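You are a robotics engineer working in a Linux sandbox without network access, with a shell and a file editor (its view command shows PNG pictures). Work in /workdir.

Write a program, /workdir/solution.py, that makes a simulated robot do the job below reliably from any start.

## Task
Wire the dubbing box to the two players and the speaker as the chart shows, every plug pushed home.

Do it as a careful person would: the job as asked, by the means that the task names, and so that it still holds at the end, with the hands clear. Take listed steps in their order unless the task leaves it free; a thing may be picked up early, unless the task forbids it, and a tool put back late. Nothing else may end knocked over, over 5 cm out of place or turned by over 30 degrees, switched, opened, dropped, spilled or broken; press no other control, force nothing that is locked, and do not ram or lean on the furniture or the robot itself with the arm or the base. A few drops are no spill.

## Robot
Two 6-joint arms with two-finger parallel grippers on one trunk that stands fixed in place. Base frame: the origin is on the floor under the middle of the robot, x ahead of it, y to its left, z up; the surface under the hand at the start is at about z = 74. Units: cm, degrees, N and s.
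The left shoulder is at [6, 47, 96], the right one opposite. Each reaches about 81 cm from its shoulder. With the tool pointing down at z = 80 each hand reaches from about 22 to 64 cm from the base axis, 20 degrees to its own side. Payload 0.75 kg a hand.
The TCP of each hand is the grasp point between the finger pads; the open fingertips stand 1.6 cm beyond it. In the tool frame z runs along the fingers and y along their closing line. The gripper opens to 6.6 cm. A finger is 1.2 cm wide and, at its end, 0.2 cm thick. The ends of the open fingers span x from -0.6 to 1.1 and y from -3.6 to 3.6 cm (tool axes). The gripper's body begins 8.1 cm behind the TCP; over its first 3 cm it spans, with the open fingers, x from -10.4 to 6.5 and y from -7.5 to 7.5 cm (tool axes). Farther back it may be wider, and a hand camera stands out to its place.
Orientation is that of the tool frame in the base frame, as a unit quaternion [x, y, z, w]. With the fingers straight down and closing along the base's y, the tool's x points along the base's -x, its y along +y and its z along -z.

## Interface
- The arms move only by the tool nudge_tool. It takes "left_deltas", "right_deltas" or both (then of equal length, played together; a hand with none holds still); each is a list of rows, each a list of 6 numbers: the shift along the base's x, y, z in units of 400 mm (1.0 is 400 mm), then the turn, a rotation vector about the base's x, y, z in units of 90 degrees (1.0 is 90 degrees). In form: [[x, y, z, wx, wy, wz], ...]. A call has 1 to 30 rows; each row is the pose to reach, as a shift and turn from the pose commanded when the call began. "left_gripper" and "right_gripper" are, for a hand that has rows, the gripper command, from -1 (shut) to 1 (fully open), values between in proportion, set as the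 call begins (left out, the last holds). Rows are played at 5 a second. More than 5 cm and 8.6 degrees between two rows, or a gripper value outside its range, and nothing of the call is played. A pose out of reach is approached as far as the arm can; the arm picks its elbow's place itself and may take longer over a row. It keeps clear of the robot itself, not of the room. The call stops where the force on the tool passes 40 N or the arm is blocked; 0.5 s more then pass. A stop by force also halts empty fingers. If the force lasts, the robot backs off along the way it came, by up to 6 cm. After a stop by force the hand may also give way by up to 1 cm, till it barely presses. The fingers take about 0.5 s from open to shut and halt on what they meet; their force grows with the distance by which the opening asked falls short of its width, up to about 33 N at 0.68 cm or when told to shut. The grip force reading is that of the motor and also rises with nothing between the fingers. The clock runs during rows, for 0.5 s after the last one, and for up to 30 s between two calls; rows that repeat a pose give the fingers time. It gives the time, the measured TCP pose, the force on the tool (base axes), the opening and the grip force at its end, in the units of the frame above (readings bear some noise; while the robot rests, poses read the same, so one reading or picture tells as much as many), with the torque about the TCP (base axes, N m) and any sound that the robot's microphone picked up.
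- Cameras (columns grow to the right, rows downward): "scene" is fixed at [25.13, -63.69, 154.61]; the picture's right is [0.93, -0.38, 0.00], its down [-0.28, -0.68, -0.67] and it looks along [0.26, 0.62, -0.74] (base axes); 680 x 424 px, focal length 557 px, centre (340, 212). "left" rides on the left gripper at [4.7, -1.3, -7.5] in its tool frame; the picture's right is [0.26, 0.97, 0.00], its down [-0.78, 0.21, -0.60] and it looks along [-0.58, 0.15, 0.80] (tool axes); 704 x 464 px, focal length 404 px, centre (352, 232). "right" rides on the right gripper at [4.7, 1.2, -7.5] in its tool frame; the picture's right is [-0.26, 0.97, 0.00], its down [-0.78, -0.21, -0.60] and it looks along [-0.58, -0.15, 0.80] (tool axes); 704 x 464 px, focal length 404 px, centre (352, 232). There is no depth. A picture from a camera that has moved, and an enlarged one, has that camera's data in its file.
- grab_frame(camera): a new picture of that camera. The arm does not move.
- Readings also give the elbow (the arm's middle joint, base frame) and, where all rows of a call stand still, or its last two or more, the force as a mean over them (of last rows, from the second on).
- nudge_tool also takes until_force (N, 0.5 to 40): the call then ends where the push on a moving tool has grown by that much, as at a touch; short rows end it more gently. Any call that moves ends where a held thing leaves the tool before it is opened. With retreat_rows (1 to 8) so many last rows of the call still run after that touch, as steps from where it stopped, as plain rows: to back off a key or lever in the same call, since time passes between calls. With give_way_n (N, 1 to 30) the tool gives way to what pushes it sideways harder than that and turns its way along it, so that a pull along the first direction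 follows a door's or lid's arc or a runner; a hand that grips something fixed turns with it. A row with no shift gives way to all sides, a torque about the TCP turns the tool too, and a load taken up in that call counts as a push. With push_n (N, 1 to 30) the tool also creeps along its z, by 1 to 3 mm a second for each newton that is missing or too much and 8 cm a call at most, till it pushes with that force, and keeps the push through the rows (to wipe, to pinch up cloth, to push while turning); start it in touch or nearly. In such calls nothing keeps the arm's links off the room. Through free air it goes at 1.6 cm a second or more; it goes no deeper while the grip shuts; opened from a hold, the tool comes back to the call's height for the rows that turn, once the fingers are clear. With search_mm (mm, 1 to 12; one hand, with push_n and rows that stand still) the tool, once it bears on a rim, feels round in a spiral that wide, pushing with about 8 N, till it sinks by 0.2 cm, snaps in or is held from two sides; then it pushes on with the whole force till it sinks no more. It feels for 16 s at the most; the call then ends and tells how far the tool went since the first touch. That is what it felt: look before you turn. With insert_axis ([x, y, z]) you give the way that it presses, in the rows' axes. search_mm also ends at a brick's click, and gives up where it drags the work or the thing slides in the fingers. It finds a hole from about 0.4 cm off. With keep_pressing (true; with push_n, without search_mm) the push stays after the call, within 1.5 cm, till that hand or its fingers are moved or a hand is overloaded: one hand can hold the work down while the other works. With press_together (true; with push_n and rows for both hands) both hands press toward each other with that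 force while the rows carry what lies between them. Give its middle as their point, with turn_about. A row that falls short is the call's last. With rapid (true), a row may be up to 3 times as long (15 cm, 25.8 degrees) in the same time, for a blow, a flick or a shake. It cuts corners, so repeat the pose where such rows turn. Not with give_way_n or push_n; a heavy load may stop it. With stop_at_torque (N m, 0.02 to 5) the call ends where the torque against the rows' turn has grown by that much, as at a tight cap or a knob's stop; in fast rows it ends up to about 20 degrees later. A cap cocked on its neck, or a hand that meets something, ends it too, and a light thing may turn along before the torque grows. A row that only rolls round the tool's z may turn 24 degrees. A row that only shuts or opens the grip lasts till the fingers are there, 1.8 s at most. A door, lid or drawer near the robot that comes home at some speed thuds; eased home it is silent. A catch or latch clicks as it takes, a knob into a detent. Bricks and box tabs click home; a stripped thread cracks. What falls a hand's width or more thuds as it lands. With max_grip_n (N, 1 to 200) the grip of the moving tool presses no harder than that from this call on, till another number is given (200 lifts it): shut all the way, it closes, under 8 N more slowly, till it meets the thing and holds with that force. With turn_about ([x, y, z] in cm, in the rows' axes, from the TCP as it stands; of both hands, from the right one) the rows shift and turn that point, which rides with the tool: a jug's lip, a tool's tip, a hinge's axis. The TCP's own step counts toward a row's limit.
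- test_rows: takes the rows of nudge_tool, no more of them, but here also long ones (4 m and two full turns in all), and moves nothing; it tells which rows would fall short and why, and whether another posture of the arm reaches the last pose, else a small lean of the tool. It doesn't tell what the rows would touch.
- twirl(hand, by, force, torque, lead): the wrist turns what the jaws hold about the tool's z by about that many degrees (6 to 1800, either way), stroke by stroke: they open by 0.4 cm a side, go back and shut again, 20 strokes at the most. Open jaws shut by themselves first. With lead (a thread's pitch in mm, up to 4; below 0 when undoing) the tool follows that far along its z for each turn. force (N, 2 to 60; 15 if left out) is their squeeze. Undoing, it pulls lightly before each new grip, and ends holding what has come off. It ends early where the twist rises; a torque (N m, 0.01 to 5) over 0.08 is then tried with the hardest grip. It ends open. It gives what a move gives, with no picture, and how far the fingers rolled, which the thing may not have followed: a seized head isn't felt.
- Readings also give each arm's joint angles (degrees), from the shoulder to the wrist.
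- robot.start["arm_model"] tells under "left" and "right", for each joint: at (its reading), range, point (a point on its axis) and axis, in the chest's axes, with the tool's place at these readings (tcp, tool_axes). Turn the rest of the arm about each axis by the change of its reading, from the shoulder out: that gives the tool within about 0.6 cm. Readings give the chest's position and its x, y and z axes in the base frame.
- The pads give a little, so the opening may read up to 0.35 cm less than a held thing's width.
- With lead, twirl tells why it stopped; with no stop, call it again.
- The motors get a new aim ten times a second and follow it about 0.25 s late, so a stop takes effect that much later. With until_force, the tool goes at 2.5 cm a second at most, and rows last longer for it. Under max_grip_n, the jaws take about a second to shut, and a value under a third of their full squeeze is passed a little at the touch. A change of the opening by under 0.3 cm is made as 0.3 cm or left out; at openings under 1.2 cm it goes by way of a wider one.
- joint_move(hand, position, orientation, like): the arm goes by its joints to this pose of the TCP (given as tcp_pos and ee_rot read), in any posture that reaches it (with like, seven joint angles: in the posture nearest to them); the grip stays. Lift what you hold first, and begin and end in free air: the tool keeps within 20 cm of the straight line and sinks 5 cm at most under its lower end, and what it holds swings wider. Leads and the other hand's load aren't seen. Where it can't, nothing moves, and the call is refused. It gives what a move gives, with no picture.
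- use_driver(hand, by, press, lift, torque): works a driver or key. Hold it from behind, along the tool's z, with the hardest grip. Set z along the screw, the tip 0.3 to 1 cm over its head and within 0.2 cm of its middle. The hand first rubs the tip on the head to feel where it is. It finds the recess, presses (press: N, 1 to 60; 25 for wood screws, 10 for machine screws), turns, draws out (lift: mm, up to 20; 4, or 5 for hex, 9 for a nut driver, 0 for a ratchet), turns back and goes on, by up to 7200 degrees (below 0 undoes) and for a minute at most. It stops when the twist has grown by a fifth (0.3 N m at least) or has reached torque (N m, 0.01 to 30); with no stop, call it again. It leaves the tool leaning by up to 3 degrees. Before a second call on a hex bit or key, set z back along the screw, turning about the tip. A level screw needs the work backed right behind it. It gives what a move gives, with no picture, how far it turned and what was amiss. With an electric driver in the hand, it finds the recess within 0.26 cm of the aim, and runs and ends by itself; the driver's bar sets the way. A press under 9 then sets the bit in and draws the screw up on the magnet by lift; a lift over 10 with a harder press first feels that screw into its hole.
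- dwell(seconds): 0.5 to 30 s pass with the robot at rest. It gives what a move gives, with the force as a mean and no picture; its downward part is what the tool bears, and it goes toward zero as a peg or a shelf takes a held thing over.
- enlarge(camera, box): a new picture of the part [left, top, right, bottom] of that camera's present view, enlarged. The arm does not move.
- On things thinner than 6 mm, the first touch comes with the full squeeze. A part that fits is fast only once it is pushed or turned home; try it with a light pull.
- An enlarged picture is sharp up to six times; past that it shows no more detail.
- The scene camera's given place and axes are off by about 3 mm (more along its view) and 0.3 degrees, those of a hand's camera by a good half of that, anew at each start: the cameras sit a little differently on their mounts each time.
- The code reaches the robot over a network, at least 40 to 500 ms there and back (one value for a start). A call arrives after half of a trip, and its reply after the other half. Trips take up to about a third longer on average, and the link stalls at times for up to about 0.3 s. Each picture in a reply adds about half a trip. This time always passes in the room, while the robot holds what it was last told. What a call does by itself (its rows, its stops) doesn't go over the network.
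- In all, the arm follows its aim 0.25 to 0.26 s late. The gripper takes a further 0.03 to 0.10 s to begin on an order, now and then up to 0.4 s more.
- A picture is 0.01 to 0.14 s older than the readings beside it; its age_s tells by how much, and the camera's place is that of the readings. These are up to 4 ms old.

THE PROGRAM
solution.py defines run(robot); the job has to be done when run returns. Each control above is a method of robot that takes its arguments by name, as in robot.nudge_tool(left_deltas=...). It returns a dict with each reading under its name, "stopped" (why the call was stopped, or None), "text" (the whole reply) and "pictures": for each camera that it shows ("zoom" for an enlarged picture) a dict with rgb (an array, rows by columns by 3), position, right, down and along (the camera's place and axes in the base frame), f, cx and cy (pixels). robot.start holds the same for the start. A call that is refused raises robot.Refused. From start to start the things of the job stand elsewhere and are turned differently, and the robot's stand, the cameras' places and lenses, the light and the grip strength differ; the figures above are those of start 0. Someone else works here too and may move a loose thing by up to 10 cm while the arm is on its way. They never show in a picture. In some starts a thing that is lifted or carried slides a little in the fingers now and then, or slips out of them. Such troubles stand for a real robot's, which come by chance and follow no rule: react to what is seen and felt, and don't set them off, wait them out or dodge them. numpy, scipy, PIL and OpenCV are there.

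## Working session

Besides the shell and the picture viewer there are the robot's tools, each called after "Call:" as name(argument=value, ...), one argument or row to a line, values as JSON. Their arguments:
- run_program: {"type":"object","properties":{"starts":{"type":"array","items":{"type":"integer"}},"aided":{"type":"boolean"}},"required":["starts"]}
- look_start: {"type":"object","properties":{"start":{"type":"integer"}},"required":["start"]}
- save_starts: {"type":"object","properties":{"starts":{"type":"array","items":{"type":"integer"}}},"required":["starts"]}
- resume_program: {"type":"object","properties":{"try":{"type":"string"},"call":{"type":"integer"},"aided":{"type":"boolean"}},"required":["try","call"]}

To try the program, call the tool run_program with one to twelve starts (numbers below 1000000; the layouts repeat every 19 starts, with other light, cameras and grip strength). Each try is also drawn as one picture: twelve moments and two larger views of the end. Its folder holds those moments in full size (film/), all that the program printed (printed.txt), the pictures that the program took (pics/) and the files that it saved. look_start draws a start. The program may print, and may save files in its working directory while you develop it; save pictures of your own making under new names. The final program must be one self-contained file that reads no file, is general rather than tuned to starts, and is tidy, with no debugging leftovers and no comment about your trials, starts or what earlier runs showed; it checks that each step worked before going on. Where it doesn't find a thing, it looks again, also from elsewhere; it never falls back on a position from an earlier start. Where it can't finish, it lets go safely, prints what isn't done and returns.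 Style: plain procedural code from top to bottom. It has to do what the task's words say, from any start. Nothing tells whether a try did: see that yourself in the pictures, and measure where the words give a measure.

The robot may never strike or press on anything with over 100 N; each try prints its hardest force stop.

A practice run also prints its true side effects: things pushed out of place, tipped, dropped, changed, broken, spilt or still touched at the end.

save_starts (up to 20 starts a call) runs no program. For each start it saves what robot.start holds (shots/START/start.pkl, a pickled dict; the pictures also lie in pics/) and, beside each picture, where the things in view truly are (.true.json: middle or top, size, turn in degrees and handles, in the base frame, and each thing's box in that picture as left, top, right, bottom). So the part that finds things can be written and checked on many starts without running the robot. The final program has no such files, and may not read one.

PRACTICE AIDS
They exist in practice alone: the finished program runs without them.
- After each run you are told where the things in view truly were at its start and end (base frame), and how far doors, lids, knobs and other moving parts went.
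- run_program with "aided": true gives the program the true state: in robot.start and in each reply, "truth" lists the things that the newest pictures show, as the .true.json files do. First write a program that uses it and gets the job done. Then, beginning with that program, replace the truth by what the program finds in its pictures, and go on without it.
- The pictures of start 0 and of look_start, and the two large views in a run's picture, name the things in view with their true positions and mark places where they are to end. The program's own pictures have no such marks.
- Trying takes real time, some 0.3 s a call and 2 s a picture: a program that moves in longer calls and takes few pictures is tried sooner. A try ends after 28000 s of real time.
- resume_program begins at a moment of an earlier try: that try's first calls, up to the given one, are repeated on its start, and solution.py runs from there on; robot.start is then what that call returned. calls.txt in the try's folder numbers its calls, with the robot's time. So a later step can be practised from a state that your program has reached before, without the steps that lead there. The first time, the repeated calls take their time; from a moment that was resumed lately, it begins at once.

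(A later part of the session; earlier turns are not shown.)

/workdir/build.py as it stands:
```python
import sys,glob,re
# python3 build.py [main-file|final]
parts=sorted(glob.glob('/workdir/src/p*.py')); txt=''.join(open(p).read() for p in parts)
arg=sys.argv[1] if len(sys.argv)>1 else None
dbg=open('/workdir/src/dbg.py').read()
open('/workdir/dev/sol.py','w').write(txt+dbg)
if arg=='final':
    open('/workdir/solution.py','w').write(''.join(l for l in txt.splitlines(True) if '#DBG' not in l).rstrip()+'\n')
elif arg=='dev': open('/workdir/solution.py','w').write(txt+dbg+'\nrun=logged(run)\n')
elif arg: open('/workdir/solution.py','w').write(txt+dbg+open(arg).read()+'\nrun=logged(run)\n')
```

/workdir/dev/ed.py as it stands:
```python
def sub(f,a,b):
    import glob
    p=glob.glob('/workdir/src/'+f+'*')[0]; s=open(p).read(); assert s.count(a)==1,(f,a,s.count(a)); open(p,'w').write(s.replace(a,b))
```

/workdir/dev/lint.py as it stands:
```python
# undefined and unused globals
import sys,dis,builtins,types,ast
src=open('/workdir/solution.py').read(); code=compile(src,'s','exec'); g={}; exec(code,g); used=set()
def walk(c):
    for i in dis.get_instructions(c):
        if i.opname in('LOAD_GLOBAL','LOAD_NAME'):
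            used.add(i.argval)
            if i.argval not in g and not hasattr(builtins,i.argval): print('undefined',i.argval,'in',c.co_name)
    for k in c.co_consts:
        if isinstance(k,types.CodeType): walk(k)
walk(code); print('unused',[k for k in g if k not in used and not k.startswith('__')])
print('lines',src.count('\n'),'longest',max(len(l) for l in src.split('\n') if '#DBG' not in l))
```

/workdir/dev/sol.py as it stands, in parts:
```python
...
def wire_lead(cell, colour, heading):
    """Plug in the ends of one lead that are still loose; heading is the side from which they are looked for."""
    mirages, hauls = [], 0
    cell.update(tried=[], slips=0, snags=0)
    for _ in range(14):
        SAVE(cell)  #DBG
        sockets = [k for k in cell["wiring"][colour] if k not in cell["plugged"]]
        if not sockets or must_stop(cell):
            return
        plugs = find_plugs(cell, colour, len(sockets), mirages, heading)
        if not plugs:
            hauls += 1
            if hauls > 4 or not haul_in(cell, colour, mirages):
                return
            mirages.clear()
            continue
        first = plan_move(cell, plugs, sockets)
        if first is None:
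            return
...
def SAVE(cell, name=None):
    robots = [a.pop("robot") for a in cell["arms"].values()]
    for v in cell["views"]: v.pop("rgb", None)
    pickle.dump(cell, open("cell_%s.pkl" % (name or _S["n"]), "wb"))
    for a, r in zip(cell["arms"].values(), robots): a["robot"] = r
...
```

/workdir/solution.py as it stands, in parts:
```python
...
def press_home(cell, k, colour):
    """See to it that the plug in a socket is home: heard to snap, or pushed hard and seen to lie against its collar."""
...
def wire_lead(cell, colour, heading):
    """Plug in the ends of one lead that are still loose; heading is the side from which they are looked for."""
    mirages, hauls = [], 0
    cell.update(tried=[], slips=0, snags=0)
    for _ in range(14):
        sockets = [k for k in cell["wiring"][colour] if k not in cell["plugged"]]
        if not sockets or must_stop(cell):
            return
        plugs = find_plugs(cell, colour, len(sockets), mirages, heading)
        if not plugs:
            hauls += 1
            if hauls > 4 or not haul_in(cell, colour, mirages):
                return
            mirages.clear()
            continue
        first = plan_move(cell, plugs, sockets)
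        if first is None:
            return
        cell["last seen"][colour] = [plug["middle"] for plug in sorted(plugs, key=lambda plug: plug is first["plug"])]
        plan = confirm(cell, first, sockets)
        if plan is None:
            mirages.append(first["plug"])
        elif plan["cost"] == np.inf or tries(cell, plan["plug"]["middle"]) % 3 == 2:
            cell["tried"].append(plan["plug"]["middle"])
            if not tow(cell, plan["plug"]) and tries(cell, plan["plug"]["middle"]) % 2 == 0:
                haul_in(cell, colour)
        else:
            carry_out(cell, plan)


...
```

```bash
cd /workdir && python3 - <<'E'
import sys; sys.path.insert(0,'dev')
from ed import *
sub('p7', '''    mirages, hauls = [], 0
''', '''    mirages, hauls, tugs = [], 0, 0
''')
sub('p7', '''        SAVE(cell)  #DBG
        sockets = [k''', '''        SAVE(cell)  #DBG
        if cell["slips"] + cell["snags"] > tugs:    # a tug on the cord may have moved its plugged end, or that unit
            tugs = cell["slips"] + cell["snags"]
            for k in set(cell["wiring"][colour]) & set(cell["plugged"]):
                press_home(cell, k, colour)
        sockets = [k''')
E
grep -n "arm\[\"held\"\] = " src/*.py | cut -c1-200; python3 build.py final && python3 dev/lint.py; grep -c DBG solution.py; wc solution.py; cat src/p1_arm.py
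```

```text
src/p4_plugs.py:316:        arm["held"] = dict(held, middle=(best["middle"] - p) @ axes, axis=best["axis"] @ axes, match=best["match"])
src/p5_c_handling.py:53:    arm["held"] = dict(held, middle=held["middle"] - max((tool_pose(arm)[0] - p)[2], 0) * UP @ axes)
src/p5_c_handling.py:74:    arm["held"] = None
unused ['run']
lines 1893 longest 143
0
 1893 12878 97829 solution.py
"""Wires the dubbing box to the two players and the speaker.

The hand cameras first survey the sockets, which also shows each arm's joint and camera errors. Then, lead by
lead, each plug is found, picked up, measured in the fingers, lined up with its socket and pushed in till it snaps.
Plugs that lie badly are towed or laid down anew. At the end every socket is looked at once more.
"""
from itertools import product

import cv2
import numpy as np
from scipy import ndimage
from scipy.optimize import least_squares
from scipy.signal import find_peaks
from scipy.spatial.transform import Rotation

HANDS = ("left", "right")
SIDE = {"left": 1, "right": -1}
UP = np.array([0.0, 0.0, 1.0])

# The arm: lengths in cm, joint limits in the angles that forward() takes.
UPPER_ARM, FOREARM, HAND_LENGTH = 30.58, 30.0, 19.97
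JOINT_LOW = np.radians([-120, -80, 29, -125, 14, -168])
JOINT_HIGH = np.radians([120, 79, 155, 125, 117, 168])
FULL_OPENING = 6.6
STIFFNESS = 100 * np.degrees([1.5, 4.0, 4.6, 0.72, 1.7, 0.4])    # N cm for each radian


# ---------------------------------------------------------------- geometry

def unit(v):
    v = np.asarray(v, float)
    return v / np.linalg.norm(v, axis=-1, keepdims=True)


def turn_matrix(vector):
    return Rotation.from_rotvec(vector).as_matrix()


def turn_vector(matrix):
    return Rotation.from_matrix(matrix).as_rotvec()


def about(axis, angle):
    """Rotation matrices about the x (0), y (1) or z (2) axis."""
    angle = np.asarray(angle, float)
    i, j = (axis + 1) % 3, (axis + 2) % 3
    m = np.zeros(angle.shape + (3, 3))
    m[..., axis, axis] = 1
    m[..., i, i] = m[..., j, j] = np.cos(angle)
    m[..., j, i] = np.sin(angle)
    m[..., i, j] = -np.sin(angle)
    return m


def wrap(angle):
    return (angle + np.pi) % (2 * np.pi) - np.pi


def level(heading):
    return np.stack([np.cos(heading), np.sin(heading), np.zeros_like(heading)], -1)


def bearing(direction):
    return np.arctan2(direction[1], direction[0])


def tool_frame(heading, lean, roll=0.0):
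    """Tool axes over a level line: the fingers lean forward along it and are rolled about it."""
    return about(2, heading) @ about(0, roll) @ about(1, np.pi - lean)


def forward(arm, q):
    """TCP and tool axes for joint angles (any number of postures at once)."""
    upper = about(2, q[..., 0]) @ about(1, q[..., 1])
    fore = upper @ about(1, q[..., 2])
    tool = fore @ about(2, q[..., 3]) @ about(1, q[..., 4]) @ about(2, q[..., 5])
    reach = UPPER_ARM * upper[..., 2] + FOREARM * fore[..., 2] + HAND_LENGTH * tool[..., 2]
    return arm["shoulder"] + reach, tool


def inverse(arm, p, axes, near=None):
    """Joint angles for a tool pose; out of reach, those of the stretched arm."""
    wrist = p - HAND_LENGTH * axes[:, 2] - arm["shoulder"]
    out = np.hypot(wrist[0], wrist[1])
    span = np.clip(np.hypot(out, wrist[2]), 1.0, UPPER_ARM + FOREARM - 1e-6)
    swing = np.arctan2(wrist[1], wrist[0])
    lift = np.arctan2(out, wrist[2]) - np.arccos((UPPER_ARM**2 + span**2 - FOREARM**2) / (2 * UPPER_ARM * span))
    bend = np.arccos((span**2 - UPPER_ARM**2 - FOREARM**2) / (2 * UPPER_ARM * FOREARM))
    m = (about(2, swing) @ about(1, lift + bend)).T @ axes
    q = np.array([swing, lift, bend, np.arctan2(m[1, 2], m[0, 2]),
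                  np.arccos(np.clip(m[2, 2], -1, 1)), np.arctan2(m[2, 1], -m[2, 0])])
    if near is not None:
        flipped = np.r_[q[:3], wrap(q[3] + np.pi), -q[4], wrap(q[5] + np.pi)]
        if np.abs(flipped - near).sum() < np.abs(q - near).sum():
            return flipped
    return q


def jacobian(arm, q, point=(0, 0, 0)):
    """Shift (cm) and turn of a point of the tool for each radian of each joint."""
    p, axes = forward(arm, q + 1e-5 * np.vstack([np.zeros(6), np.eye(6)]))
    p = p + axes @ np.asarray(point, float)
    return np.hstack([p[1:] - p[0], turn_vector(axes[1:] @ axes[0].T)]).T / 1e-5


# ---------------------------------------------------------------- arms and cameras

def camera_axes(picture):
    axes = np.stack([picture["right"], picture["down"], picture["along"]], 1)
    return Rotation.from_matrix(axes).as_matrix()


def new_arm(robot, hand):
    """All that is known about one arm. Its joint and camera errors are measured later."""
    model, picture = robot.start["arm_model"][hand], robot.start["pictures"][hand]
    chest = np.array(robot.start["chest position"])
    tool = Rotation.from_matrix(np.array(model["tool_axes"]).T).as_matrix()
    arm = {"robot": robot, "hand": hand, "side": SIDE[hand], "shoulder": chest + model["point"][1],
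           "eye": tool.T @ (picture["position"] - chest - model["tcp"]),
           "eye_axes": tool.T @ camera_axes(picture), "error": np.zeros(12),
           "f": picture["f"], "size": np.array(picture["rgb"].shape[1::-1]),
           "load": np.zeros(6), "held": None, "parked": False, "heard": set(), "bumps": 0, "trim": np.zeros(2)}
    take_readings(arm, robot.start)
    arm["aim"] = arm["read"]
    return arm


def take_readings(arm, reply):
    hand = arm["hand"]
    read = np.array(reply[hand + "_joint angles"])[[0, 1, 3, 4, 5, 6]]
    rough = np.radians(read * [-arm["side"], 1, 1, -arm["side"], 1, -arm["side"]])
    axes = Rotation.from_quat(reply[hand + "_ee_rot"]).as_matrix()
    arm["read"] = inverse(arm, np.array(reply[hand + "_tcp_pos"]), axes, rough)
    arm["force"] = np.array(reply.get(hand + "_mean force", reply[hand + "_force"]))
    arm["torque"] = np.array(reply[hand + "_torque"])
    arm["opening"] = reply[hand + "_opening"]
    arm["stopped"], arm["clock"] = reply["stopped"], reply["clock"]
    arm["heard"] |= {sound for sound in ("snap", "pop") if sound in reply["text"]}
    arm["told"] = reply["text"]  #DBG


def joints(arm):
    return arm["read"] + arm["error"][:6]


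def tool_pose(arm):
    return forward(arm, joints(arm))


def eye_pose(arm, read, error):
    """Where the hand's camera truly is at these joint readings."""
    p, axes = forward(arm, read + error[:6])
    return p + axes @ (arm["eye"] + error[6:9]), axes @ turn_matrix(error[9:]) @ arm["eye_axes"]


def place_view(view):
    arm = view["arm"]
    view["at"], view["axes"] = eye_pose(arm, view["read"], arm["error"])
    view["tool"] = forward(arm, view["read"] + arm["error"][:6])
    return view


def make_view(arm, picture):
    axes = camera_axes(picture) @ arm["eye_axes"].T
    read = inverse(arm, picture["position"] - axes @ arm["eye"], axes, arm["read"])
    return place_view({"arm": arm, "read": read, "rgb": picture["rgb"], "f": picture["f"], "opening": arm["opening"],
                       "centre": np.array([picture["cx"], picture["cy"]]) - 0.5})


def look(arm):
    return make_view(arm, arm["robot"].grab_frame(camera=arm["hand"])["pictures"][arm["hand"]])


def look_enlarged(arm, spot, times):
    """An enlarged picture of what lies round a spot."""
    at, axes = eye_pose(arm, arm["read"], arm["error"])
    half = arm["size"] / (2 * times)
    pixel = project({"at": at, "axes": axes, "f": arm["f"], "centre": arm["size"] / 2}, spot)
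    pixel = np.clip(pixel, half, arm["size"] - half)
    box = [int(round(edge)) for edge in np.r_[pixel - half, pixel + half]]
    return make_view(arm, arm["robot"].enlarge(camera=arm["hand"], box=box)["pictures"]["zoom"])


def project(view, points):
    local = (np.asarray(points) - view["at"]) @ view["axes"]
    return view["centre"] + view["f"] * local[..., :2] / np.maximum(local[..., 2:], 0.05)


def sample(image, pixels):
    """The image's values at fractional pixels; zero outside it."""
    flat = np.clip(pixels, -9, 9999).reshape(pixels.shape[0], -1, 2).astype(np.float32)
    return cv2.remap(image, flat, None, cv2.INTER_LINEAR).reshape(pixels.shape[:-1] + image.shape[2:])


# ---------------------------------------------------------------- moving

def play(arm, q):
    """By how much friction holds each joint back; it grows with the arm's reach."""
    out = np.linalg.norm((forward(arm, q)[0] - arm["shoulder"])[:2])
    return np.radians([0.26, 0.35 + 0.0092 * out, 0.15 + 0.004 * out, 0.08, 0.06, 0.2])


def gone_limp(arm, lag):
    """Whether the motors pull far less than they would at this lag: an overloaded arm may drop its aim without notice."""
    torques = -np.r_[arm["force"], 100 * arm["torque"]] @ jacobian(arm, arm["read"])
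    strain = STIFFNESS @ lag**2
    return strain > 25 and torques @ lag < 0.35 * strain


def drive(arm, aims, opening=None, touching=False, **options):
    """Send the motors' aim through these joint angles, and keep track of how far the joints trail it."""
    hand, before = arm["hand"], arm["read"]
    p, axes = forward(arm, np.vstack([arm["aim"], aims]))
    rows = np.hstack([(p[1:] - p[0]) / 40, turn_vector(axes[1:] @ axes[0].T) / (np.pi / 2)])
    options[hand + "_deltas"] = rows.round(7).tolist()
    if opening is not None:
        options[hand + "_gripper"] = float(np.clip(2 * opening / FULL_OPENING - 1, -1, 1))
    try:
        take_readings(arm, arm["robot"].nudge_tool(**options))
        arm["bumps"] += bool(arm["stopped"]) and not arm["load"].any() and "until_force" not in options
    except arm["robot"].Refused:
        D("   !! REFUSED", traceback.format_exc()[-80:])  #DBG
        arm["stopped"] = "refused"
    moved, lag = arm["read"] - before, aims[-1] - arm["read"]
    notes = [l for l in arm["told"].split("\n") if not l.startswith(("left", "right", "chest", "clock", "stops so"))]  #DBG
    if notes: D("   !!", hand, notes, tool_pose(arm)[0])  #DBG
    if arm["load"].any() and gone_limp(arm, lag):
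        D("   !! limp", np.degrees(lag), arm["force"], arm["stopped"])  #DBG
        arm["stopped"] = "limp"
    if arm["stopped"]:
        lag = arm["load"] = np.zeros(6)
    elif not touching:
        sliding, slack = np.clip(moved / np.radians(0.15), -1, 1) ** 3, play(arm, arm["read"])
        expected = sliding * slack + (1 - np.abs(sliding)) * np.clip(lag, -slack, slack)
        trust = 0.6 - 0.25 * np.abs(sliding) + np.abs(moved).max() / np.radians(40)
        lag += np.minimum(trust, 1) * (expected - lag)
    arm["aim"] = arm["read"] + lag
    return not arm["stopped"]


def grip(arm, opening, **options):
    return drive(arm, [arm["aim"]] * 2, opening, touching=True, **options)


def in_rows(arm, first, last):
    """The aims that lead from one to another in steps no longer than a row may be."""
    p, axes = forward(arm, np.array([first, last]))
    length = max(np.linalg.norm(p[1] - p[0]) / 4.7, np.linalg.norm(turn_vector(axes[1] @ axes[0].T)) / 0.14)
    return list(np.linspace(first, last, int(length) + 2)[1:])


def follow(arm, postures, load=None, **options):
    """Move through true postures, the first being the present one, leading each joint by its friction.

    load is the further lead that makes the tool press on something; it changes evenly along the way."""
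    lead = np.clip((arm["aim"] - arm["load"] - arm["read"]) / play(arm, postures[0]), -1, 1)
    loads = np.linspace(arm["load"], np.zeros(6) if load is None else load, len(postures))
    aims = [arm["aim"]]
    for before, q, pressing in zip(postures, postures[1:], loads[1:]):
        lead = np.clip(lead + (q - before) / np.radians(0.025), -1, 1)
        if len(aims) == 1:
            aims += in_rows(arm, aims[0], arm["read"] + lead * play(arm, before) + loads[0])
        aims += in_rows(arm, aims[-1], q - arm["error"][:6] + lead * play(arm, q) + pressing)
    aims, arm["load"] = aims[1:] + aims[-1:], loads[-1]
    return all(drive(arm, aims[first:first + 30], touching=load is not None or first + 30 < len(aims), **options)
               for first in range(0, len(aims), 30))


def move(arm, *poses, step=2.0, **options):
    """Move the tool along straight lines through the poses."""
    postures = [joints(arm)]
    p, axes = tool_pose(arm)
    for goal, goal_axes in poses:
        shift, turn = goal - p, turn_vector(goal_axes @ axes.T)
        count = int(max(np.linalg.norm(shift) / step, np.linalg.norm(turn) / np.radians(6))) + 1
        for part in np.arange(1, count + 1) / count:
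            postures.append(inverse(arm, p + part * shift, turn_matrix(part * turn) @ axes, postures[-1]))
        p, axes = goal, goal_axes
    return follow(arm, postures, **options)


def shift_tool(arm, shift, **options):
    p, axes = tool_pose(arm)
    return move(arm, (p + shift, axes), **options)


def lead_for(arm, point, force):
    """How far the motors' aim must lead the joints for a point of the tool to press with this force."""
    return force @ jacobian(arm, joints(arm), point)[:3] / STIFFNESS


def ease_off(arm):
    """Take the push off. After a hard push a small step comes first, which shows whether the arm still holds its aim."""
    if np.linalg.norm(arm["force"]) > 30:
        drive(arm, [0.92 * arm["aim"] + 0.08 * arm["read"]], touching=True)
    arm["load"] = np.zeros(6)
    drive(arm, in_rows(arm, arm["aim"], arm["read"]) + [arm["read"]], touching=True)
```

```bash
cd /workdir && rm -rf src_v9 && cp -r src src_v9 && cp solution.py src_v9/solution_final.py
```

```text
(no output)
```

Call:
run_program(
  starts=[251,252,253,254,255,256,257,258,259,260,261,262],
)

```text
start 251: the program ran to its end; ended at 1127 s after 712 calls; force stops 1, the hardest at 40 N; side effects: none; picture: runs/040_start251/film.png
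truly, at the start (base frame, cm): green lead middle [36.5, 5.5, 74.3]; green plug middle [31.4, 26.4, 74.6], turned 10.0 degrees; green plug middle [35.4, 27.0, 74.6], turned 10.0 degrees; white lead middle [35.8, -49.3, 74.3]; white plug middle [32.1, -35.9, 74.6], turned 8.0 degrees; white plug middle [36.2, -35.4, 74.6], turned 8.0 degrees; red lead middle [46.9, -40.1, 74.5]; red plug middle [48.0, -30.5, 74.8], turned -13.0 degrees; red plug middle [51.7, -32.0, 74.6], turned -22.0 degrees; yellow lead middle [37.4, -35.1, 74.9]; yellow plug middle [36.0, -25.4, 74.6], turned -5.0 degrees; yellow plug middle [40.0, -25.8, 74.6], turned -5.0 degrees; blue lead middle [49.6, 17.4, 74.3]; blue plug middle [46.8, 31.4, 74.6], turned 4.0 degrees; blue plug middle [50.8, 31.7, 74.6], turned 4.0 degrees; orange lead middle [46.9, -0.4, 74.3]
truly, at the end (base frame, cm): green lead middle [44.9, 1.1, 75.1]; green plug middle [60.0, -16.5, 78.2], turned 92.0 degrees; green plug middle [59.9, 20.7, 78.2], turned -86.0 degrees; white lead middle [47.5, -4.8, 75.3]; white plug middle [60.0, 4.0, 78.2], turned -90.0 degrees; white plug middle [60.0, -12.5, 78.2], turned -89.0 degrees; red lead middle [51.2, -4.6, 76.2]; red plug middle [60.0, -0.5, 78.2], turned -89.0 degrees; red plug middle [60.0, -8.5, 78.2], turned -90.0 degrees; yellow lead middle [52.7, -35.4, 76.1]; yellow plug middle [58.9, -38.3, 78.2], turned -101.0 degrees; yellow plug middle [60.0, -28.5, 78.2], turned -89.0 degrees; blue lead middle [46.4, -33.2, 75.3]; blue plug middle [60.0, -24.5, 78.2], turned 88.0 degrees; blue plug middle [58.1, -42.7, 78.2], turned 79.0 degrees; orange lead middle [44.0, -35.5, 75.4]
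All twelve plugs are home.

start 252: the program ran to its end; ended at 1198 s after 691 calls; force stops 1, the hardest at 40 N; side effects: none; picture: runs/040_start252/film.png
truly, at the start (base frame, cm): green lead middle [30.9, 16.4, 74.3]; green plug middle [24.1, 36.8, 74.6], turned 14.0 degrees; green plug middle [28.0, 37.7, 74.6], turned 14.0 degrees; white lead middle [23.8, -19.2, 74.3]; white plug middle [26.1, -5.5, 74.6], turned -16.0 degrees; white plug middle [29.9, -6.6, 74.6], turned -16.0 degrees; red lead middle [42.9, -15.7, 74.4]; red plug middle [42.9, -6.1, 74.8], turned -7.0 degrees; red plug middle [47.0, -7.1, 74.6], turned -13.0 degrees; yellow lead middle [47.6, -23.2, 74.5]; yellow plug middle [43.2, -13.5, 74.7], turned 21.0 degrees; yellow plug middle [48.7, -14.0, 74.6], turned 6.0 degrees; blue lead middle [40.8, 17.2, 74.4]; blue plug middle [40.5, 31.5, 74.6], turned -6.0 degrees; blue plug middle [44.6, 31.0, 74.6], turned -6.0 degrees; orange lead middle [34.6, 9.0, 74.3]
truly, at the end (base frame, cm): green lead middle [41.7, 2.2, 75.3]; green plug middle [54.3, 30.4, 78.2], turned -84.0 degrees; green plug middle [55.0, -6.5, 78.2], turned 90.0 degrees; white lead middle [42.7, 3.9, 75.4]; white plug middle [55.0, -2.5, 78.2], turned -89.0 degrees; red lead middle [46.9, 3.2, 76.5]; red plug middle [54.9, 9.5, 78.2], turned -90.0 degrees; red plug middle [55.0, 1.5, 78.2], turned -89.0 degrees; yellow lead middle [50.2, -26.8, 76.0]; yellow plug middle [55.0, -18.5, 78.2], turned 90.0 degrees; yellow plug middle [54.6, -28.0, 78.2], turned 87.0 degrees; blue lead middle [43.8, -24.1, 75.3]; blue plug middle [55.0, -14.5, 78.2], turned 91.0 degrees; blue plug middle [54.4, -32.5, 78.2], turned 87.0 degrees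; orange lead middle [44.5, -15.4, 76.0]; orange plug middle [54.1, -37.0, 78.2], turned 88.0 degrees
All twelve plugs are home.

start 253: the program ran to its end; ended at 951 s after 635 calls; force stops 1, the hardest at 40 N; side effects: none; picture: runs/040_start253/film.png
truly, at the start (base frame, cm): green lead middle [28.9, -4.0, 74.0]; green plug middle [30.9, 17.3, 74.6], turned -10.0 degrees; green plug middle [34.8, 16.6, 74.6], turned -10.0 degrees; white lead middle [30.4, -49.6, 74.3]; white plug middle [29.3, -35.8, 74.6], turned -2.0 degrees; white plug middle [33.3, -36.0, 74.6], turned -2.0 degrees; red lead middle [51.8, -31.0, 74.5]; red plug middle [47.1, -22.6, 74.8], turned 23.0 degrees; red plug middle [51.0, -21.6, 74.6], turned 14.0 degrees; yellow lead middle [41.0, -43.4, 74.4]; yellow plug middle [39.7, -33.6, 74.8], turned 3.0 degrees; yellow plug middle [44.0, -34.1, 74.6], turned -8.0 degrees; blue lead middle [49.1, 11.6, 74.4]; blue plug middle [48.2, 25.8, 74.6], turned -5.0 degrees; blue plug middle [52.2, 25.5, 74.6], turned -5.0 degrees; orange lead middle [46.6, 5.4, 74.3]
truly, at the end (base frame, cm): green lead middle [44.2, -6.2, 75.0]; green plug middle [60.0, -21.5, 78.2], turned -89.0 degrees; green plug middle [57.0, 16.0, 78.2], turned -77.0 degrees; white lead middle [49.9, -9.4, 76.4]; white plug middle [60.0, -1.0, 78.2], turned 93.0 degrees; white plug middle [60.0, -17.5, 78.2], turned -90.0 degrees; red lead middle [51.6, -10.9, 75.9]; red plug middle [60.0, -5.5, 78.2], turned -89.0 degrees; red plug middle [60.0, -13.5, 78.2], turned -90.0 degrees; yellow lead middle [53.3, -40.7, 76.1]; yellow plug middle [59.3, -43.2, 78.2], turned -94.0 degrees; yellow plug middle [60.0, -33.5, 78.2],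 turned -90.0 degrees; blue lead middle [47.0, -40.2, 75.2]; blue plug middle [59.9, -29.5, 78.2], turned -86.0 degrees; blue plug middle [59.0, -47.7, 78.2], turned -94.0 degrees; orange lead middle [46.8, -41.4, 75.6]
All twelve plugs are home.

start 254: the program ran to its end; ended at 1260 s after 747 calls; force stops 1, the hardest at 40 N; side effects: none; picture: runs/040_start254/film.png
truly, at the start (base frame, cm): green lead middle [27.7, 7.9, 74.3]; green plug middle [24.8, 29.1, 74.6], turned 4.0 degrees; green plug middle [28.8, 29.4, 74.6], turned 4.0 degrees; white lead middle [37.9, -39.6, 74.4]; white plug middle [28.1, -29.5, 74.6], turned 35.0 degrees; white plug middle [31.8, -27.1, 75.0], turned 57.0 degrees; red lead middle [42.8, -35.1, 74.6]; red plug middle [42.8, -25.5, 74.6], turned -13.0 degrees; red plug middle [46.7, -26.4, 74.6], turned -13.0 degrees; yellow lead middle [34.0, -24.1, 74.3]; yellow plug middle [32.6, -14.4, 74.6], turned -3.0 degrees; yellow plug middle [36.5, -14.7, 74.6], turned -3.0 degrees; blue lead middle [49.1, 23.1, 74.3]; blue plug middle [43.3, 36.1, 74.6], turned 17.0 degrees; blue plug middle [47.1, 37.2, 74.6], turned 17.0 degrees; orange lead middle [31.2, 21.3, 74.4]
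truly, at the end (base frame, cm): green lead middle [39.2, 9.8, 75.1]; green plug middle [55.0, -6.5, 78.2], turned -88.0 degrees; green plug middle [51.8, 29.8, 78.2], turned 96.0 degrees; white lead middle [42.9, 7.8, 75.6]; white plug middle [55.0, -2.5, 78.2], turned -91.0 degrees; white plug middle [55.0, 14.1, 78.2], turned -91.0 degrees; red lead middle [46.6, 3.9, 76.1]; red plug middle [54.9, 9.6, 78.2], turned -90.0 degrees; red plug middle [55.0, 1.5, 78.2], turned -75.0 degrees; yellow lead middle [48.9, -26.6, 76.1]; yellow plug middle [54.9, -27.9, 78.2], turned -90.0 degrees; yellow plug middle [55.0, -18.5, 78.2], turned -88.0 degrees; blue lead middle [42.3, -25.1, 75.2]; blue plug middle [55.0, -14.5, 78.2], turned -89.0 degrees; blue plug middle [54.9, -32.5, 78.2], turned -89.0 degrees; orange lead middle [44.0, -26.3, 75.7]
All twelve plugs are home.

start 255: the program ran to its end; ended at 1054 s after 655 calls; force stops 0; side effects: none; picture: runs/040_start255/film.png
truly, at the start (base frame, cm): green lead middle [22.9, 1.3, 74.3]; green plug middle [20.4, 22.6, 74.6], turned 3.0 degrees; green plug middle [24.4, 22.8, 74.6], turned 3.0 degrees; white lead middle [28.0, -37.4, 74.3]; white plug middle [22.8, -24.4, 74.6], turned 13.0 degrees; white plug middle [26.7, -23.5, 74.6], turned 12.0 degrees; red lead middle [34.9, -32.9, 74.7]; red plug middle [33.6, -23.2, 74.7], turned -6.0 degrees; red plug middle [37.6, -23.9, 74.6], turned -10.0 degrees; yellow lead middle [26.8, -42.4, 74.4]; yellow plug middle [22.6, -33.1, 74.9], turned 28.0 degrees; yellow plug middle [27.0, -33.1, 74.6], turned 9.0 degrees; blue lead middle [45.5, 9.1, 74.3]; blue plug middle [41.4, 22.7, 74.6], turned 9.0 degrees; blue plug middle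 [45.4, 23.4, 74.6], turned 9.0 degrees; orange lead middle [31.4, 7.8, 74.3]
truly, at the end (base frame, cm): green lead middle [37.9, -8.0, 75.9]; green plug middle [50.0, -21.5, 78.2], turned 86.0 degrees; white lead middle [39.6, -9.9, 76.5]; white plug middle [50.0, -1.0, 78.2], turned 91.0 degrees; white plug middle [50.0, -17.5, 78.2], turned -89.0 degrees; red lead middle [41.7, -11.3, 76.2]; red plug middle [50.0, -5.5, 78.2], turned -89.0 degrees; red plug middle [50.0, -13.5, 78.2], turned -89.0 degrees; yellow lead middle [43.2, -39.8, 76.2]; yellow plug middle [49.9, -43.0, 78.2], turned -90.0 degrees; yellow plug middle [50.0, -33.5, 78.2], turned -90.0 degrees; blue lead middle [37.9, -39.0, 75.2]; blue plug middle [50.0, -29.5, 78.2], turned 88.0 degrees; blue plug middle [49.9, -47.5, 78.2], turned 89.0 degrees; orange lead middle [38.2, -41.1, 75.6]; orange plug middle [49.9, -51.9, 78.2], turned -69.0 degrees
All twelve plugs are home.

start 256: the program ran to its end; ended at 1890 s after 1051 calls; force stops 7, the hardest at 40 N; side effects: none; picture: runs/040_start256/film.png
truly, at the start (base frame, cm): green lead middle [33.4, -9.0, 74.3]; green plug middle [26.3, 11.2, 74.6], turned 15.0 degrees; green plug middle [30.2, 12.2, 74.6], turned 15.0 degrees; white lead middle [35.7, -44.0, 74.3]; white plug middle [30.4, -31.1, 74.6], turned 16.0 degrees; white plug middle [34.2, -30.1, 74.6], turned 16.0 degrees; red lead middle [44.7, -49.9, 74.5]; red plug middle [42.0, -40.7, 74.8], turned 9.0 degrees; red plug middle [46.0, -40.5, 74.6], turned 2.0 degrees; yellow lead middle [38.9, -38.1, 74.7]; yellow plug middle [39.7, -28.4, 74.7], turned -14.0 degrees; yellow plug middle [43.5, -29.6, 74.6], turned -19.0 degrees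; blue lead middle [44.9, 4.0, 74.3]; blue plug middle [46.6, 18.2, 74.6], turned -15.0 degrees; blue plug middle [50.4, 17.1, 74.6], turned -15.0 degrees; orange lead middle [39.6, 2.6, 74.4]
truly, at the end (base frame, cm): green lead middle [42.1, -7.4, 75.3]; green plug middle [54.9, 10.2, 78.2], turned 101.0 degrees; green plug middle [55.0, -26.5, 78.2], turned 91.0 degrees; white lead middle [44.1, -14.1, 76.1]; white plug middle [55.0, -6.0, 78.2], turned -90.0 degrees; white plug middle [55.0, -22.5, 78.2], turned -89.0 degrees; red lead middle [46.6, -15.5, 76.0]; red plug middle [55.0, -10.5, 78.2], turned -90.0 degrees; red plug middle [55.0, -18.5, 78.2], turned -90.0 degrees; yellow lead middle [49.1, -46.7, 76.2]; yellow plug middle [54.6, -49.0, 78.2], turned -96.0 degrees; yellow plug middle [55.0, -38.5, 78.2], turned -90.0 degrees; blue lead middle [49.0, -47.7, 76.5]; blue plug middle [54.9, -34.5, 78.2], turned 87.0 degrees; blue plug middle [54.0, -53.4, 78.2], turned -101.0 degrees; orange lead middle [44.7, -35.1, 75.3]
All twelve plugs are home.

start 257: the program ran to its end; ended at 1268 s after 768 calls; force stops 0; side effects: none; picture: runs/040_start257/film.png
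truly, at the start (base frame, cm): green lead middle [28.6, 5.8, 74.3]; green plug middle [26.5, 27.2, 74.6], turned 2.0 degrees; green plug middle [30.5, 27.2, 74.6], turned 2.0 degrees; white lead middle [41.2, -30.1, 74.3]; white plug middle [36.9, -16.7, 74.6], turned 9.0 degrees; white plug middle [40.9, -16.2, 74.6], turned 9.0 degrees; red lead middle [44.3, -37.7, 75.1]; red plug middle [44.2, -28.2, 74.7], turned -16.0 degrees; red plug middle [48.0, -29.1, 74.6], turned -12.0 degrees; yellow lead middle [36.6, -45.9, 74.4]; yellow plug middle [34.4, -36.3, 74.9], turned 8.0 degrees; yellow plug middle [38.7, -36.5, 74.6], turned -5.0 degrees; blue lead middle [43.2, 10.8, 74.3]; blue plug middle [42.3, 25.1, 74.6], turned -7.0 degrees; blue plug middle [46.3, 24.7, 74.6], turned -7.0 degrees; orange lead middle [34.3, 12.9, 74.4]
truly, at the end (base frame, cm): green lead middle [44.5, -4.3, 75.3]; green plug middle [55.0, 20.1, 78.2], turned -89.0 degrees; green plug middle [55.0, -16.5, 78.2], turned 88.0 degrees; white lead middle [45.1, -4.4, 76.0]; white plug middle [54.9, 4.0, 78.2], turned -90.0 degrees; white plug middle [55.0, -12.5, 78.2], turned -89.0 degrees; red lead middle [48.7, -1.5, 76.6]; red plug middle [55.0, -8.5, 78.2], turned -89.0 degrees; red plug middle [54.9, -0.5, 78.2], turned -90.0 degrees; yellow lead middle [44.9, -33.6, 76.4]; yellow plug middle [55.0, -28.5, 78.2], turned -90.0 degrees; yellow plug middle [52.4, -38.4, 78.2], turned -96.0 degrees; blue lead middle [40.7, -34.0, 75.2]; blue plug middle [55.0, -24.5, 78.2], turned 89.0 degrees; blue plug middle [51.9, -42.9, 78.2], turned -95.0 degrees; orange lead middle [42.2, -36.3, 75.9]
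All twelve plugs are home.

start 258: the program ran to its end; ended at 1261 s after 660 calls; force stops 0; side effects: none; picture: runs/040_start258/film.png
truly, at the start (base frame, cm): green lead middle [31.4, 4.9, 74.3]; green plug middle [27.5, 26.1, 74.6], turned 6.0 degrees; green plug middle [31.5, 26.4, 74.6], turned 6.0 degrees; white lead middle [39.5, -25.7, 74.4]; white plug middle [30.3, -15.0, 74.6], turned 32.0 degrees; white plug middle [33.9, -13.1, 75.0], turned 35.0 degrees; red lead middle [47.2, -21.4, 74.7]; red plug middle [46.6, -11.9, 74.6], turned -12.0 degrees; red plug middle [50.6, -12.7, 74.6], turned -11.0 degrees; yellow lead middle [46.1, -29.1, 74.4]; yellow plug middle [41.9, -20.3, 74.7], turned 17.0 degrees; yellow plug middle [46.1, -19.4, 74.7], turned 17.0 degrees; blue lead middle [44.8, 11.2, 74.3]; blue plug middle [47.3, 25.1, 74.7], turned -21.0 degrees; blue plug middle [51.1, 24.1, 74.6], turned -15.0 degrees; orange lead middle [46.1, 18.8, 74.4]
truly, at the end (base frame, cm): green lead middle [40.0, 6.5, 74.9]; green plug middle [55.0, -11.5, 78.2], turned -85.0 degrees; green plug middle [55.0, 24.5, 78.2], turned -89.0 degrees; white lead middle [47.8, 5.7, 75.5]; white plug middle [55.0, -7.5, 78.2], turned -90.0 degrees; white plug middle [54.9, 9.1, 78.2], turned 89.0 degrees; red lead middle [49.1, 1.8, 75.6]; red plug middle [55.0, -3.5, 78.2], turned -74.0 degrees; red plug middle [55.0, 4.6, 78.2], turned 90.0 degrees; yellow lead middle [46.0, -27.9, 76.2]; yellow plug middle [55.0, -23.5, 78.2], turned -90.0 degrees; yellow plug middle [54.2, -33.6, 78.2], turned 85.0 degrees; blue lead middle [41.8, -30.0, 75.2]; blue plug middle [55.0, -19.5, 78.2], turned -89.0 degrees; blue plug middle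 [54.2, -38.1, 78.2], turned 89.0 degrees; orange lead middle [40.4, -29.0, 75.3]
All twelve plugs are home.

start 259: the program ran to its end; ended at 930 s after 615 calls; force stops 1, the hardest at 40 N; side effects: none; picture: runs/040_start259/film.png
truly, at the start (base frame, cm): green lead middle [28.5, 0.2, 74.3]; green plug middle [24.0, 21.3, 74.6], turned 7.0 degrees; green plug middle [28.0, 21.7, 74.6], turned 7.0 degrees; white lead middle [27.7, -29.6, 74.4]; white plug middle [26.5, -15.8, 74.6], turned -2.0 degrees; white plug middle [30.5, -15.9, 74.7], turned -6.0 degrees; red lead middle [50.2, -45.1, 74.5]; red plug middle [45.9, -36.5, 74.8], turned 20.0 degrees; red plug middle [49.8, -35.7, 74.6], turned 11.0 degrees; yellow lead middle [42.7, -26.6, 74.4]; yellow plug middle [41.0, -17.0, 74.8], turned 5.0 degrees; yellow plug middle [45.3, -17.2, 74.6], turned -5.0 degrees; blue lead middle [41.6, 11.8, 74.3]; blue plug middle [43.9, 25.9, 74.6], turned -17.0 degrees; blue plug middle [47.7, 24.8, 74.6], turned -17.0 degrees; orange lead middle [33.0, 10.4, 74.3]
truly, at the end (base frame, cm): green lead middle [40.5, -0.2, 75.2]; green plug middle [55.0, -16.5, 78.2], turned -91.0 degrees; green plug middle [52.9, 19.8, 78.2], turned -70.0 degrees; white lead middle [42.4, -3.4, 75.4]; white plug middle [55.0, 4.0, 78.2], turned -90.0 degrees; white plug middle [55.0, -12.5, 78.2], turned -89.0 degrees; red lead middle [52.2, -2.1, 76.1]; red plug middle [55.0, -8.5, 78.2], turned -90.0 degrees; red plug middle [55.0, -0.5, 78.2], turned 90.0 degrees; yellow lead middle [48.7, -36.1, 76.2]; yellow plug middle [54.9, -38.0, 78.2], turned -90.0 degrees; yellow plug middle [55.0, -28.5, 78.2], turned -90.0 degrees; blue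 lead middle [43.1, -35.1, 75.2]; blue plug middle [55.0, -24.5, 78.2], turned -88.0 degrees; blue plug middle [54.8, -42.5, 78.2], turned -80.0 degrees; orange lead middle [42.8, -38.0, 75.7]
All twelve plugs are home.

start 260: the program ran to its end; ended at 1409 s after 768 calls; force stops 0; side effects: none; picture: runs/040_start260/film.png
truly, at the start (base frame, cm): green lead middle [22.2, -5.2, 74.3]; green plug middle [19.2, 16.0, 74.6], turned 5.0 degrees; green plug middle [23.1, 16.2, 74.6], turned 4.0 degrees; white lead middle [22.6, -47.8, 74.3]; white plug middle [22.8, -33.9, 74.6], turned -7.0 degrees; white plug middle [26.8, -34.4, 74.6], turned -8.0 degrees; red lead middle [43.8, -44.9, 74.3]; red plug middle [37.4, -37.5, 74.8], turned 36.0 degrees; red plug middle [41.0, -36.1, 74.9], turned 34.0 degrees; yellow lead middle [38.6, -29.5, 74.4]; yellow plug middle [31.3, -23.0, 74.6], turned 36.0 degrees; yellow plug middle [34.5, -20.7, 74.6], turned 36.0 degrees; blue lead middle [41.2, 11.9, 74.3]; blue plug middle [39.4, 26.0, 74.6], turned 0.0 degrees; blue plug middle [43.4, 26.0, 74.6], turned 0.0 degrees; orange lead middle [40.8, 11.9, 74.5]
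truly, at the end (base frame, cm): green lead middle [41.0, 0.1, 75.9]; green plug middle [50.0, -16.6, 78.2], turned -92.0 degrees; green plug middle [49.8, 19.8, 78.2], turned -89.0 degrees; white lead middle [37.8, -1.8, 75.3]; white plug middle [50.0, 4.0, 78.2], turned -89.0 degrees; white plug middle [50.0, -12.5, 78.2], turned -90.0 degrees; red lead middle [43.3, -2.3, 78.0]; red plug middle [50.0, -8.5, 78.2], turned -90.0 degrees; red plug middle [50.0, -0.5, 78.2], turned 90.0 degrees; yellow lead middle [47.1, -37.3, 76.5]; yellow plug middle [49.9, -38.0, 78.2], turned -90.0 degrees; yellow plug middle [50.0, -28.5, 78.2], turned -89.0 degrees; blue lead middle [37.7, -36.7, 75.3]; blue plug middle [49.9, -24.5, 78.2], turned 88.0 degrees; blue plug middle [49.9, -42.5, 78.2], turned 90.0 degrees; orange lead middle [38.0, -38.1, 76.4]
All twelve plugs are home.

start 261: the program ran to its end; ended at 900 s after 592 calls; force stops 1, the hardest at 40 N; side effects: none; picture: runs/040_start261/film.png
truly, at the start (base frame, cm): green lead middle [29.9, -9.7, 74.3]; green plug middle [21.0, 9.8, 74.6], turned 21.0 degrees; green plug middle [24.7, 11.1, 74.6], turned 21.0 degrees; white lead middle [27.6, -39.8, 74.3]; white plug middle [25.6, -26.0, 74.6], turned 1.0 degrees; white plug middle [29.7, -26.0, 74.6], turned 1.0 degrees; red lead middle [42.9, -45.0, 74.4]; red plug middle [38.7, -36.5, 74.6], turned 14.0 degrees; red plug middle [42.7, -35.6, 74.6], turned 14.0 degrees; yellow lead middle [43.3, -56.9, 75.2]; yellow plug middle [43.0, -47.0, 74.6], turned -14.0 degrees; yellow plug middle [47.0, -48.1, 74.6], turned -13.0 degrees; blue lead middle [36.6, 8.0, 74.3]; blue plug middle [37.0, 22.2, 74.6], turned -9.0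 degrees; blue plug middle [40.9, 21.6, 74.6], turned -9.0 degrees; orange lead middle [25.6, 0.3, 74.4]
truly, at the end (base frame, cm): green lead middle [37.8, -3.1, 75.4]; green plug middle [50.0, 9.5, 78.2], turned -90.0 degrees; green plug middle [49.9, -26.5, 78.2], turned 90.0 degrees; white lead middle [39.3, -11.4, 75.3]; white plug middle [50.0, -5.9, 78.2], turned -90.0 degrees; white plug middle [49.9, -22.5, 78.2], turned -89.0 degrees; red lead middle [44.0, -11.8, 76.2]; red plug middle [49.9, -18.5, 78.2], turned -88.0 degrees; red plug middle [50.0, -10.4, 78.2], turned -89.0 degrees; yellow lead middle [41.5, -41.9, 76.0]; yellow plug middle [50.0, -38.6, 78.2], turned -90.0 degrees; yellow plug middle [50.0, -47.9, 78.2], turned -90.0 degrees; blue lead middle [39.4, -46.9, 75.6]; blue plug middle [49.9, -52.4, 78.2], turned -90.0 degrees; blue plug middle [50.0, -34.6, 78.2], turned -90.0 degrees; orange lead middle [37.0, -48.5, 75.5]
All twelve plugs are home.

start 262: the program ran to its end; ended at 963 s after 639 calls; force stops 0; side effects: none; picture: runs/040_start262/film.png
truly, at the start (base frame, cm): green lead middle [26.0, 10.1, 74.4]; green plug middle [20.7, 30.9, 74.6], turned 10.0 degrees; green plug middle [24.6, 31.6, 74.6], turned 10.0 degrees; white lead middle [42.4, -25.0, 74.4]; white plug middle [36.1, -12.7, 74.6], turned 20.0 degrees; white plug middle [39.9, -11.3, 74.6], turned 20.0 degrees; red lead middle [43.3, -36.0, 74.8]; red plug middle [38.4, -27.8, 74.6], turned 16.0 degrees; red plug middle [42.3, -26.7, 74.6], turned 16.0 degrees; yellow lead middle [32.1, -40.5, 74.4]; yellow plug middle [29.6, -31.0, 74.8], turned 10.0 degrees; yellow plug middle [33.9, -30.9, 74.6], turned 0.0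 degrees; blue lead middle [44.2, 9.9, 74.3]; blue plug middle [43.7, 24.1, 74.6], turned -5.0 degrees; blue plug middle [47.7, 23.7, 74.6], turned -6.0 degrees; orange lead middle [28.7, 13.4, 74.3]
truly, at the end (base frame, cm): green lead middle [37.1, 5.5, 75.2]; green plug middle [50.0, -11.5, 78.2], turned -89.0 degrees; green plug middle [50.0, 24.5, 78.2], turned -89.0 degrees; white lead middle [37.7, 0.1, 75.2]; white plug middle [49.9, 8.9, 78.2], turned 91.0 degrees; white plug middle [50.0, -7.5, 78.2], turned -89.0 degrees; red lead middle [44.1, 3.7, 76.6]; red plug middle [50.0, -3.5, 78.2], turned -90.0 degrees; red plug middle [50.0, 4.4, 78.2], turned -89.0 degrees; yellow lead middle [43.5, -31.3, 76.2]; yellow plug middle [49.7, -33.7, 78.2], turned -90.0 degrees; yellow plug middle [49.9, -23.5, 78.2], turned -90.0 degrees; blue lead middle [37.7, -31.3, 75.2]; blue plug middle [49.9, -19.5, 78.2], turned -89.0 degrees; blue plug middle [49.7, -38.2, 78.2], turned -89.0 degrees; orange lead middle [38.4, -33.1, 76.2]
All twelve plugs are home.
```

```bash
cd /workdir && ls runs/040_start256 runs/040_start256/film && for s in 251 252 253 254 255 256 257 258 259 260 261 262; do echo "$s snap $(grep -c snap runs/040_start$s/calls.txt) pop $(grep -c 'pop' runs/040_start$s/calls.txt) thud $(grep -c thud runs/040_start$s/calls.txt) left $(grep -c 'left the tool' runs/040_start$s/calls.txt)"; done; head -5 runs/040_start256/calls.txt | cut -c1-250; cat dev/calls.py | head -30
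```

```text
runs/040_start256:
calls.txt
film
film.png
pics
printed.txt
solution.py

runs/040_start256/film:
00_0s.png
01_50s.png
02_101s.png
03_169s.png
04_265s.png
05_412s.png
06_679s.png
07_846s.png
08_1041s.png
09_1287s.png
10_1584s.png
11_1890s.png
251 snap 0 pop 0 thud 0 left 0
252 snap 0 pop 0 thud 0 left 0
253 snap 0 pop 0 thud 0 left 0
254 snap 0 pop 0 thud 0 left 0
255 snap 0 pop 0 thud 0 left 0
256 snap 0 pop 0 thud 0 left 0
257 snap 0 pop 0 thud 0 left 0
258 snap 0 pop 0 thud 0 left 0
259 snap 0 pop 0 thud 0 left 0
260 snap 0 pop 0 thud 0 left 0
261 snap 0 pop 0 thud 0 left 0
262 snap 0 pop 0 thud 0 left 0
1 3.3 s nudge_tool
2 5.8 s nudge_tool
3 7.5 s nudge_tool
4 7.9 s grab_frame
5 10.9 s nudge_tool
import sys; sys.path.insert(0,'/workdir/dev')
from sol import *
st,log=pickle.load(open('/workdir/runs/%s/log.pkl'%sys.argv[1],'rb'))
for n,name,kw,e in log:
    if int(sys.argv[2])<=n<=int(sys.argv[3]) and name=='nudge_tool':
        h='left' if 'left_deltas' in kw else 'right'; r=np.array(kw[h+'_deltas']); print(n,h[0],len(r),(r[-1]*[40,40,40,90,90,90]).round(1),e[h+'_tcp_pos'],'F',e[h+'_force'],'o',e[h+'_opening'],np.array(e[h+'_joint angles']).round().astype(int))
```

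View /workdir/runs/040_start256/film.png

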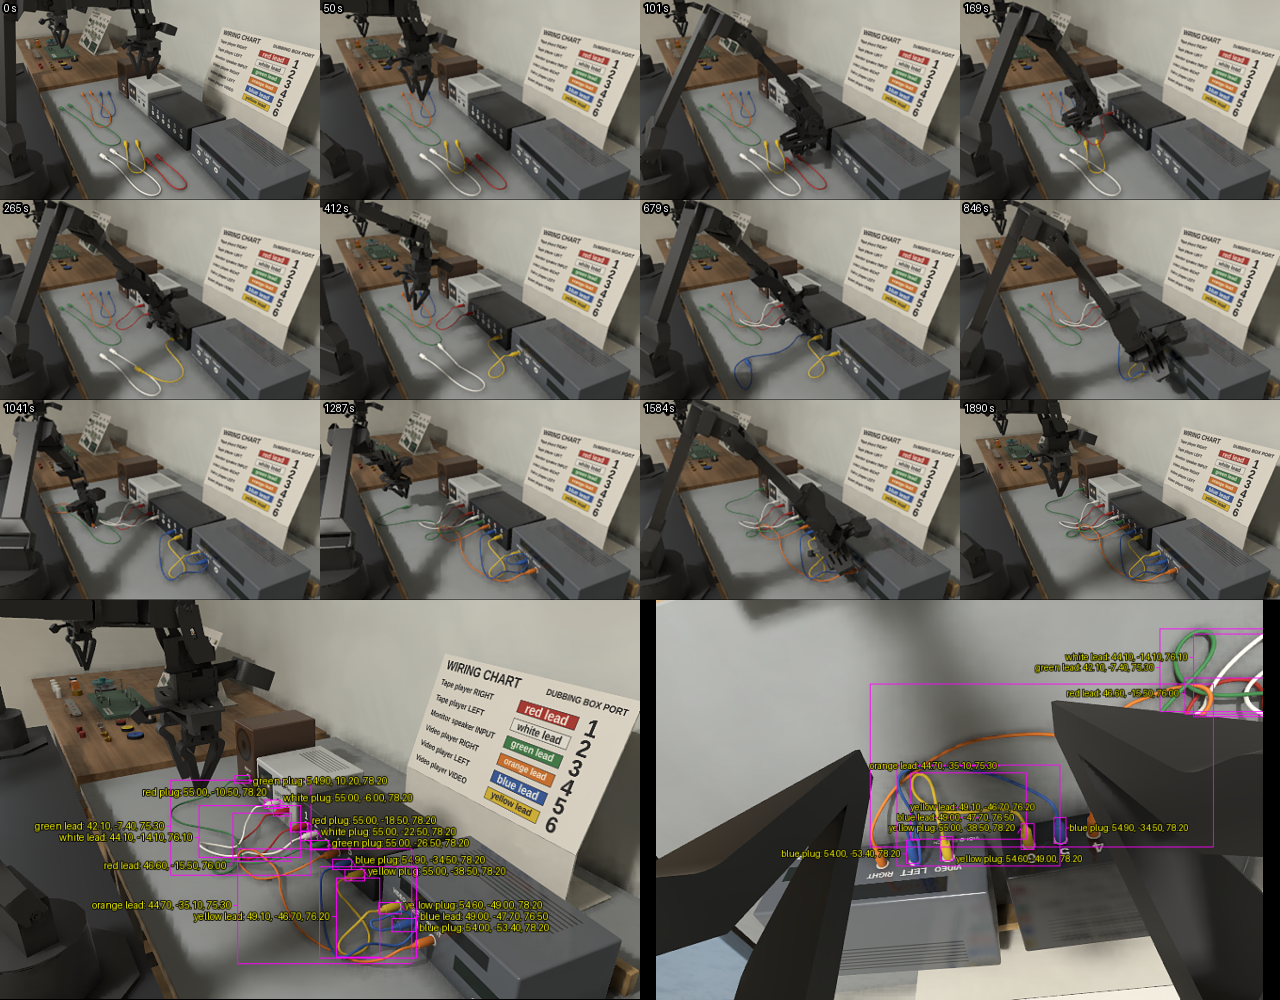

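```bash
cd /workdir && ls runs/040_start256/pics | tail -30 | tr '\n' ' '; ls runs/040_start256/pics | wc -l; tail -30 runs/040_start256/calls.txt | tr '\n' ';'; cat runs/040_start256/printed.txt | tail -5
```

```text
947_right.json 947_right.png 949_right.json 949_right.png 951_right.json 951_right.png 953_right.json 953_right.png 955_right.json 955_right.png 957_right.json 957_right.png 959_right.json 959_right.png 966_right.json 966_right.png 968_right.json 968_right.png 976_right.json 976_right.png 978_right.json 978_right.png 986_right.json 986_right.png 988_right.json 988_right.png 995_right.json 995_right.png 998_left.json 998_left.png 466
1022 1845.7 s nudge_tool;1023 1846.1 s grab_frame;1024 1848.1 s nudge_tool;1025 1848.5 s grab_frame;1026 1850.5 s nudge_tool;1027 1850.9 s grab_frame;1028 1853.1 s nudge_tool;1029 1853.5 s grab_frame;1030 1855.5 s nudge_tool;1031 1855.9 s grab_frame;1032 1859.2 s nudge_tool;1033 1859.6 s grab_frame;1034 1861.4 s nudge_tool;1035 1863.4 s nudge_tool;1036 1864.9 s nudge_tool;1037 1866.4 s nudge_tool;1038 1867.9 s nudge_tool;1039 1869.4 s nudge_tool;1040 1871.1 s nudge_tool;1041 1872.5 s nudge_tool;1042 1874.0 s nudge_tool;1043 1875.5 s nudge_tool;1044 1876.9 s nudge_tool;1045 1878.5 s nudge_tool;1046 1879.8 s nudge_tool;1047 1881.2 s nudge_tool;1048 1883.3 s nudge_tool;1049 1886.0 s nudge_tool;1050 1886.4 s grab_frame;1051 1889.7 s nudge_tool;All twelve plugs are home.
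```

```bash
cd /workdir && cat > dev/endcheck.py <<'E'
import sys, glob, os, cv2, numpy as np
run=sys.argv[1]; starts=sys.argv[2:]
rows=[]
for s in starts:
    P=sorted(glob.glob(f'runs/{run}_start{s}/pics/*.png'), key=lambda p:int(os.path.basename(p).split('_')[0]))
    tiles=[]
    for p in (P[-12],P[-10],P[-8],P[-5],P[-2],P[-1]):
        im=cv2.imread(p); h,w=im.shape[:2]
        t=im[h//2-130:h//2+70, w//2-160:w//2+160].copy()
        cv2.putText(t,f'{s} {os.path.basename(p)[:-4]}',(3,14),0,0.45,(0,255,255),1)
        tiles.append(t)
    rows.append(np.hstack(tiles))
cv2.imwrite('view/end.png',np.vstack(rows))
E
python3 dev/endcheck.py 040 251 252 253 254 255 256 && cp view/end.png view/end_a.png && python3 dev/endcheck.py 040 257 258 259 260 261 262 && cp view/end.png view/end_b.png
```

```text
(no output)
```

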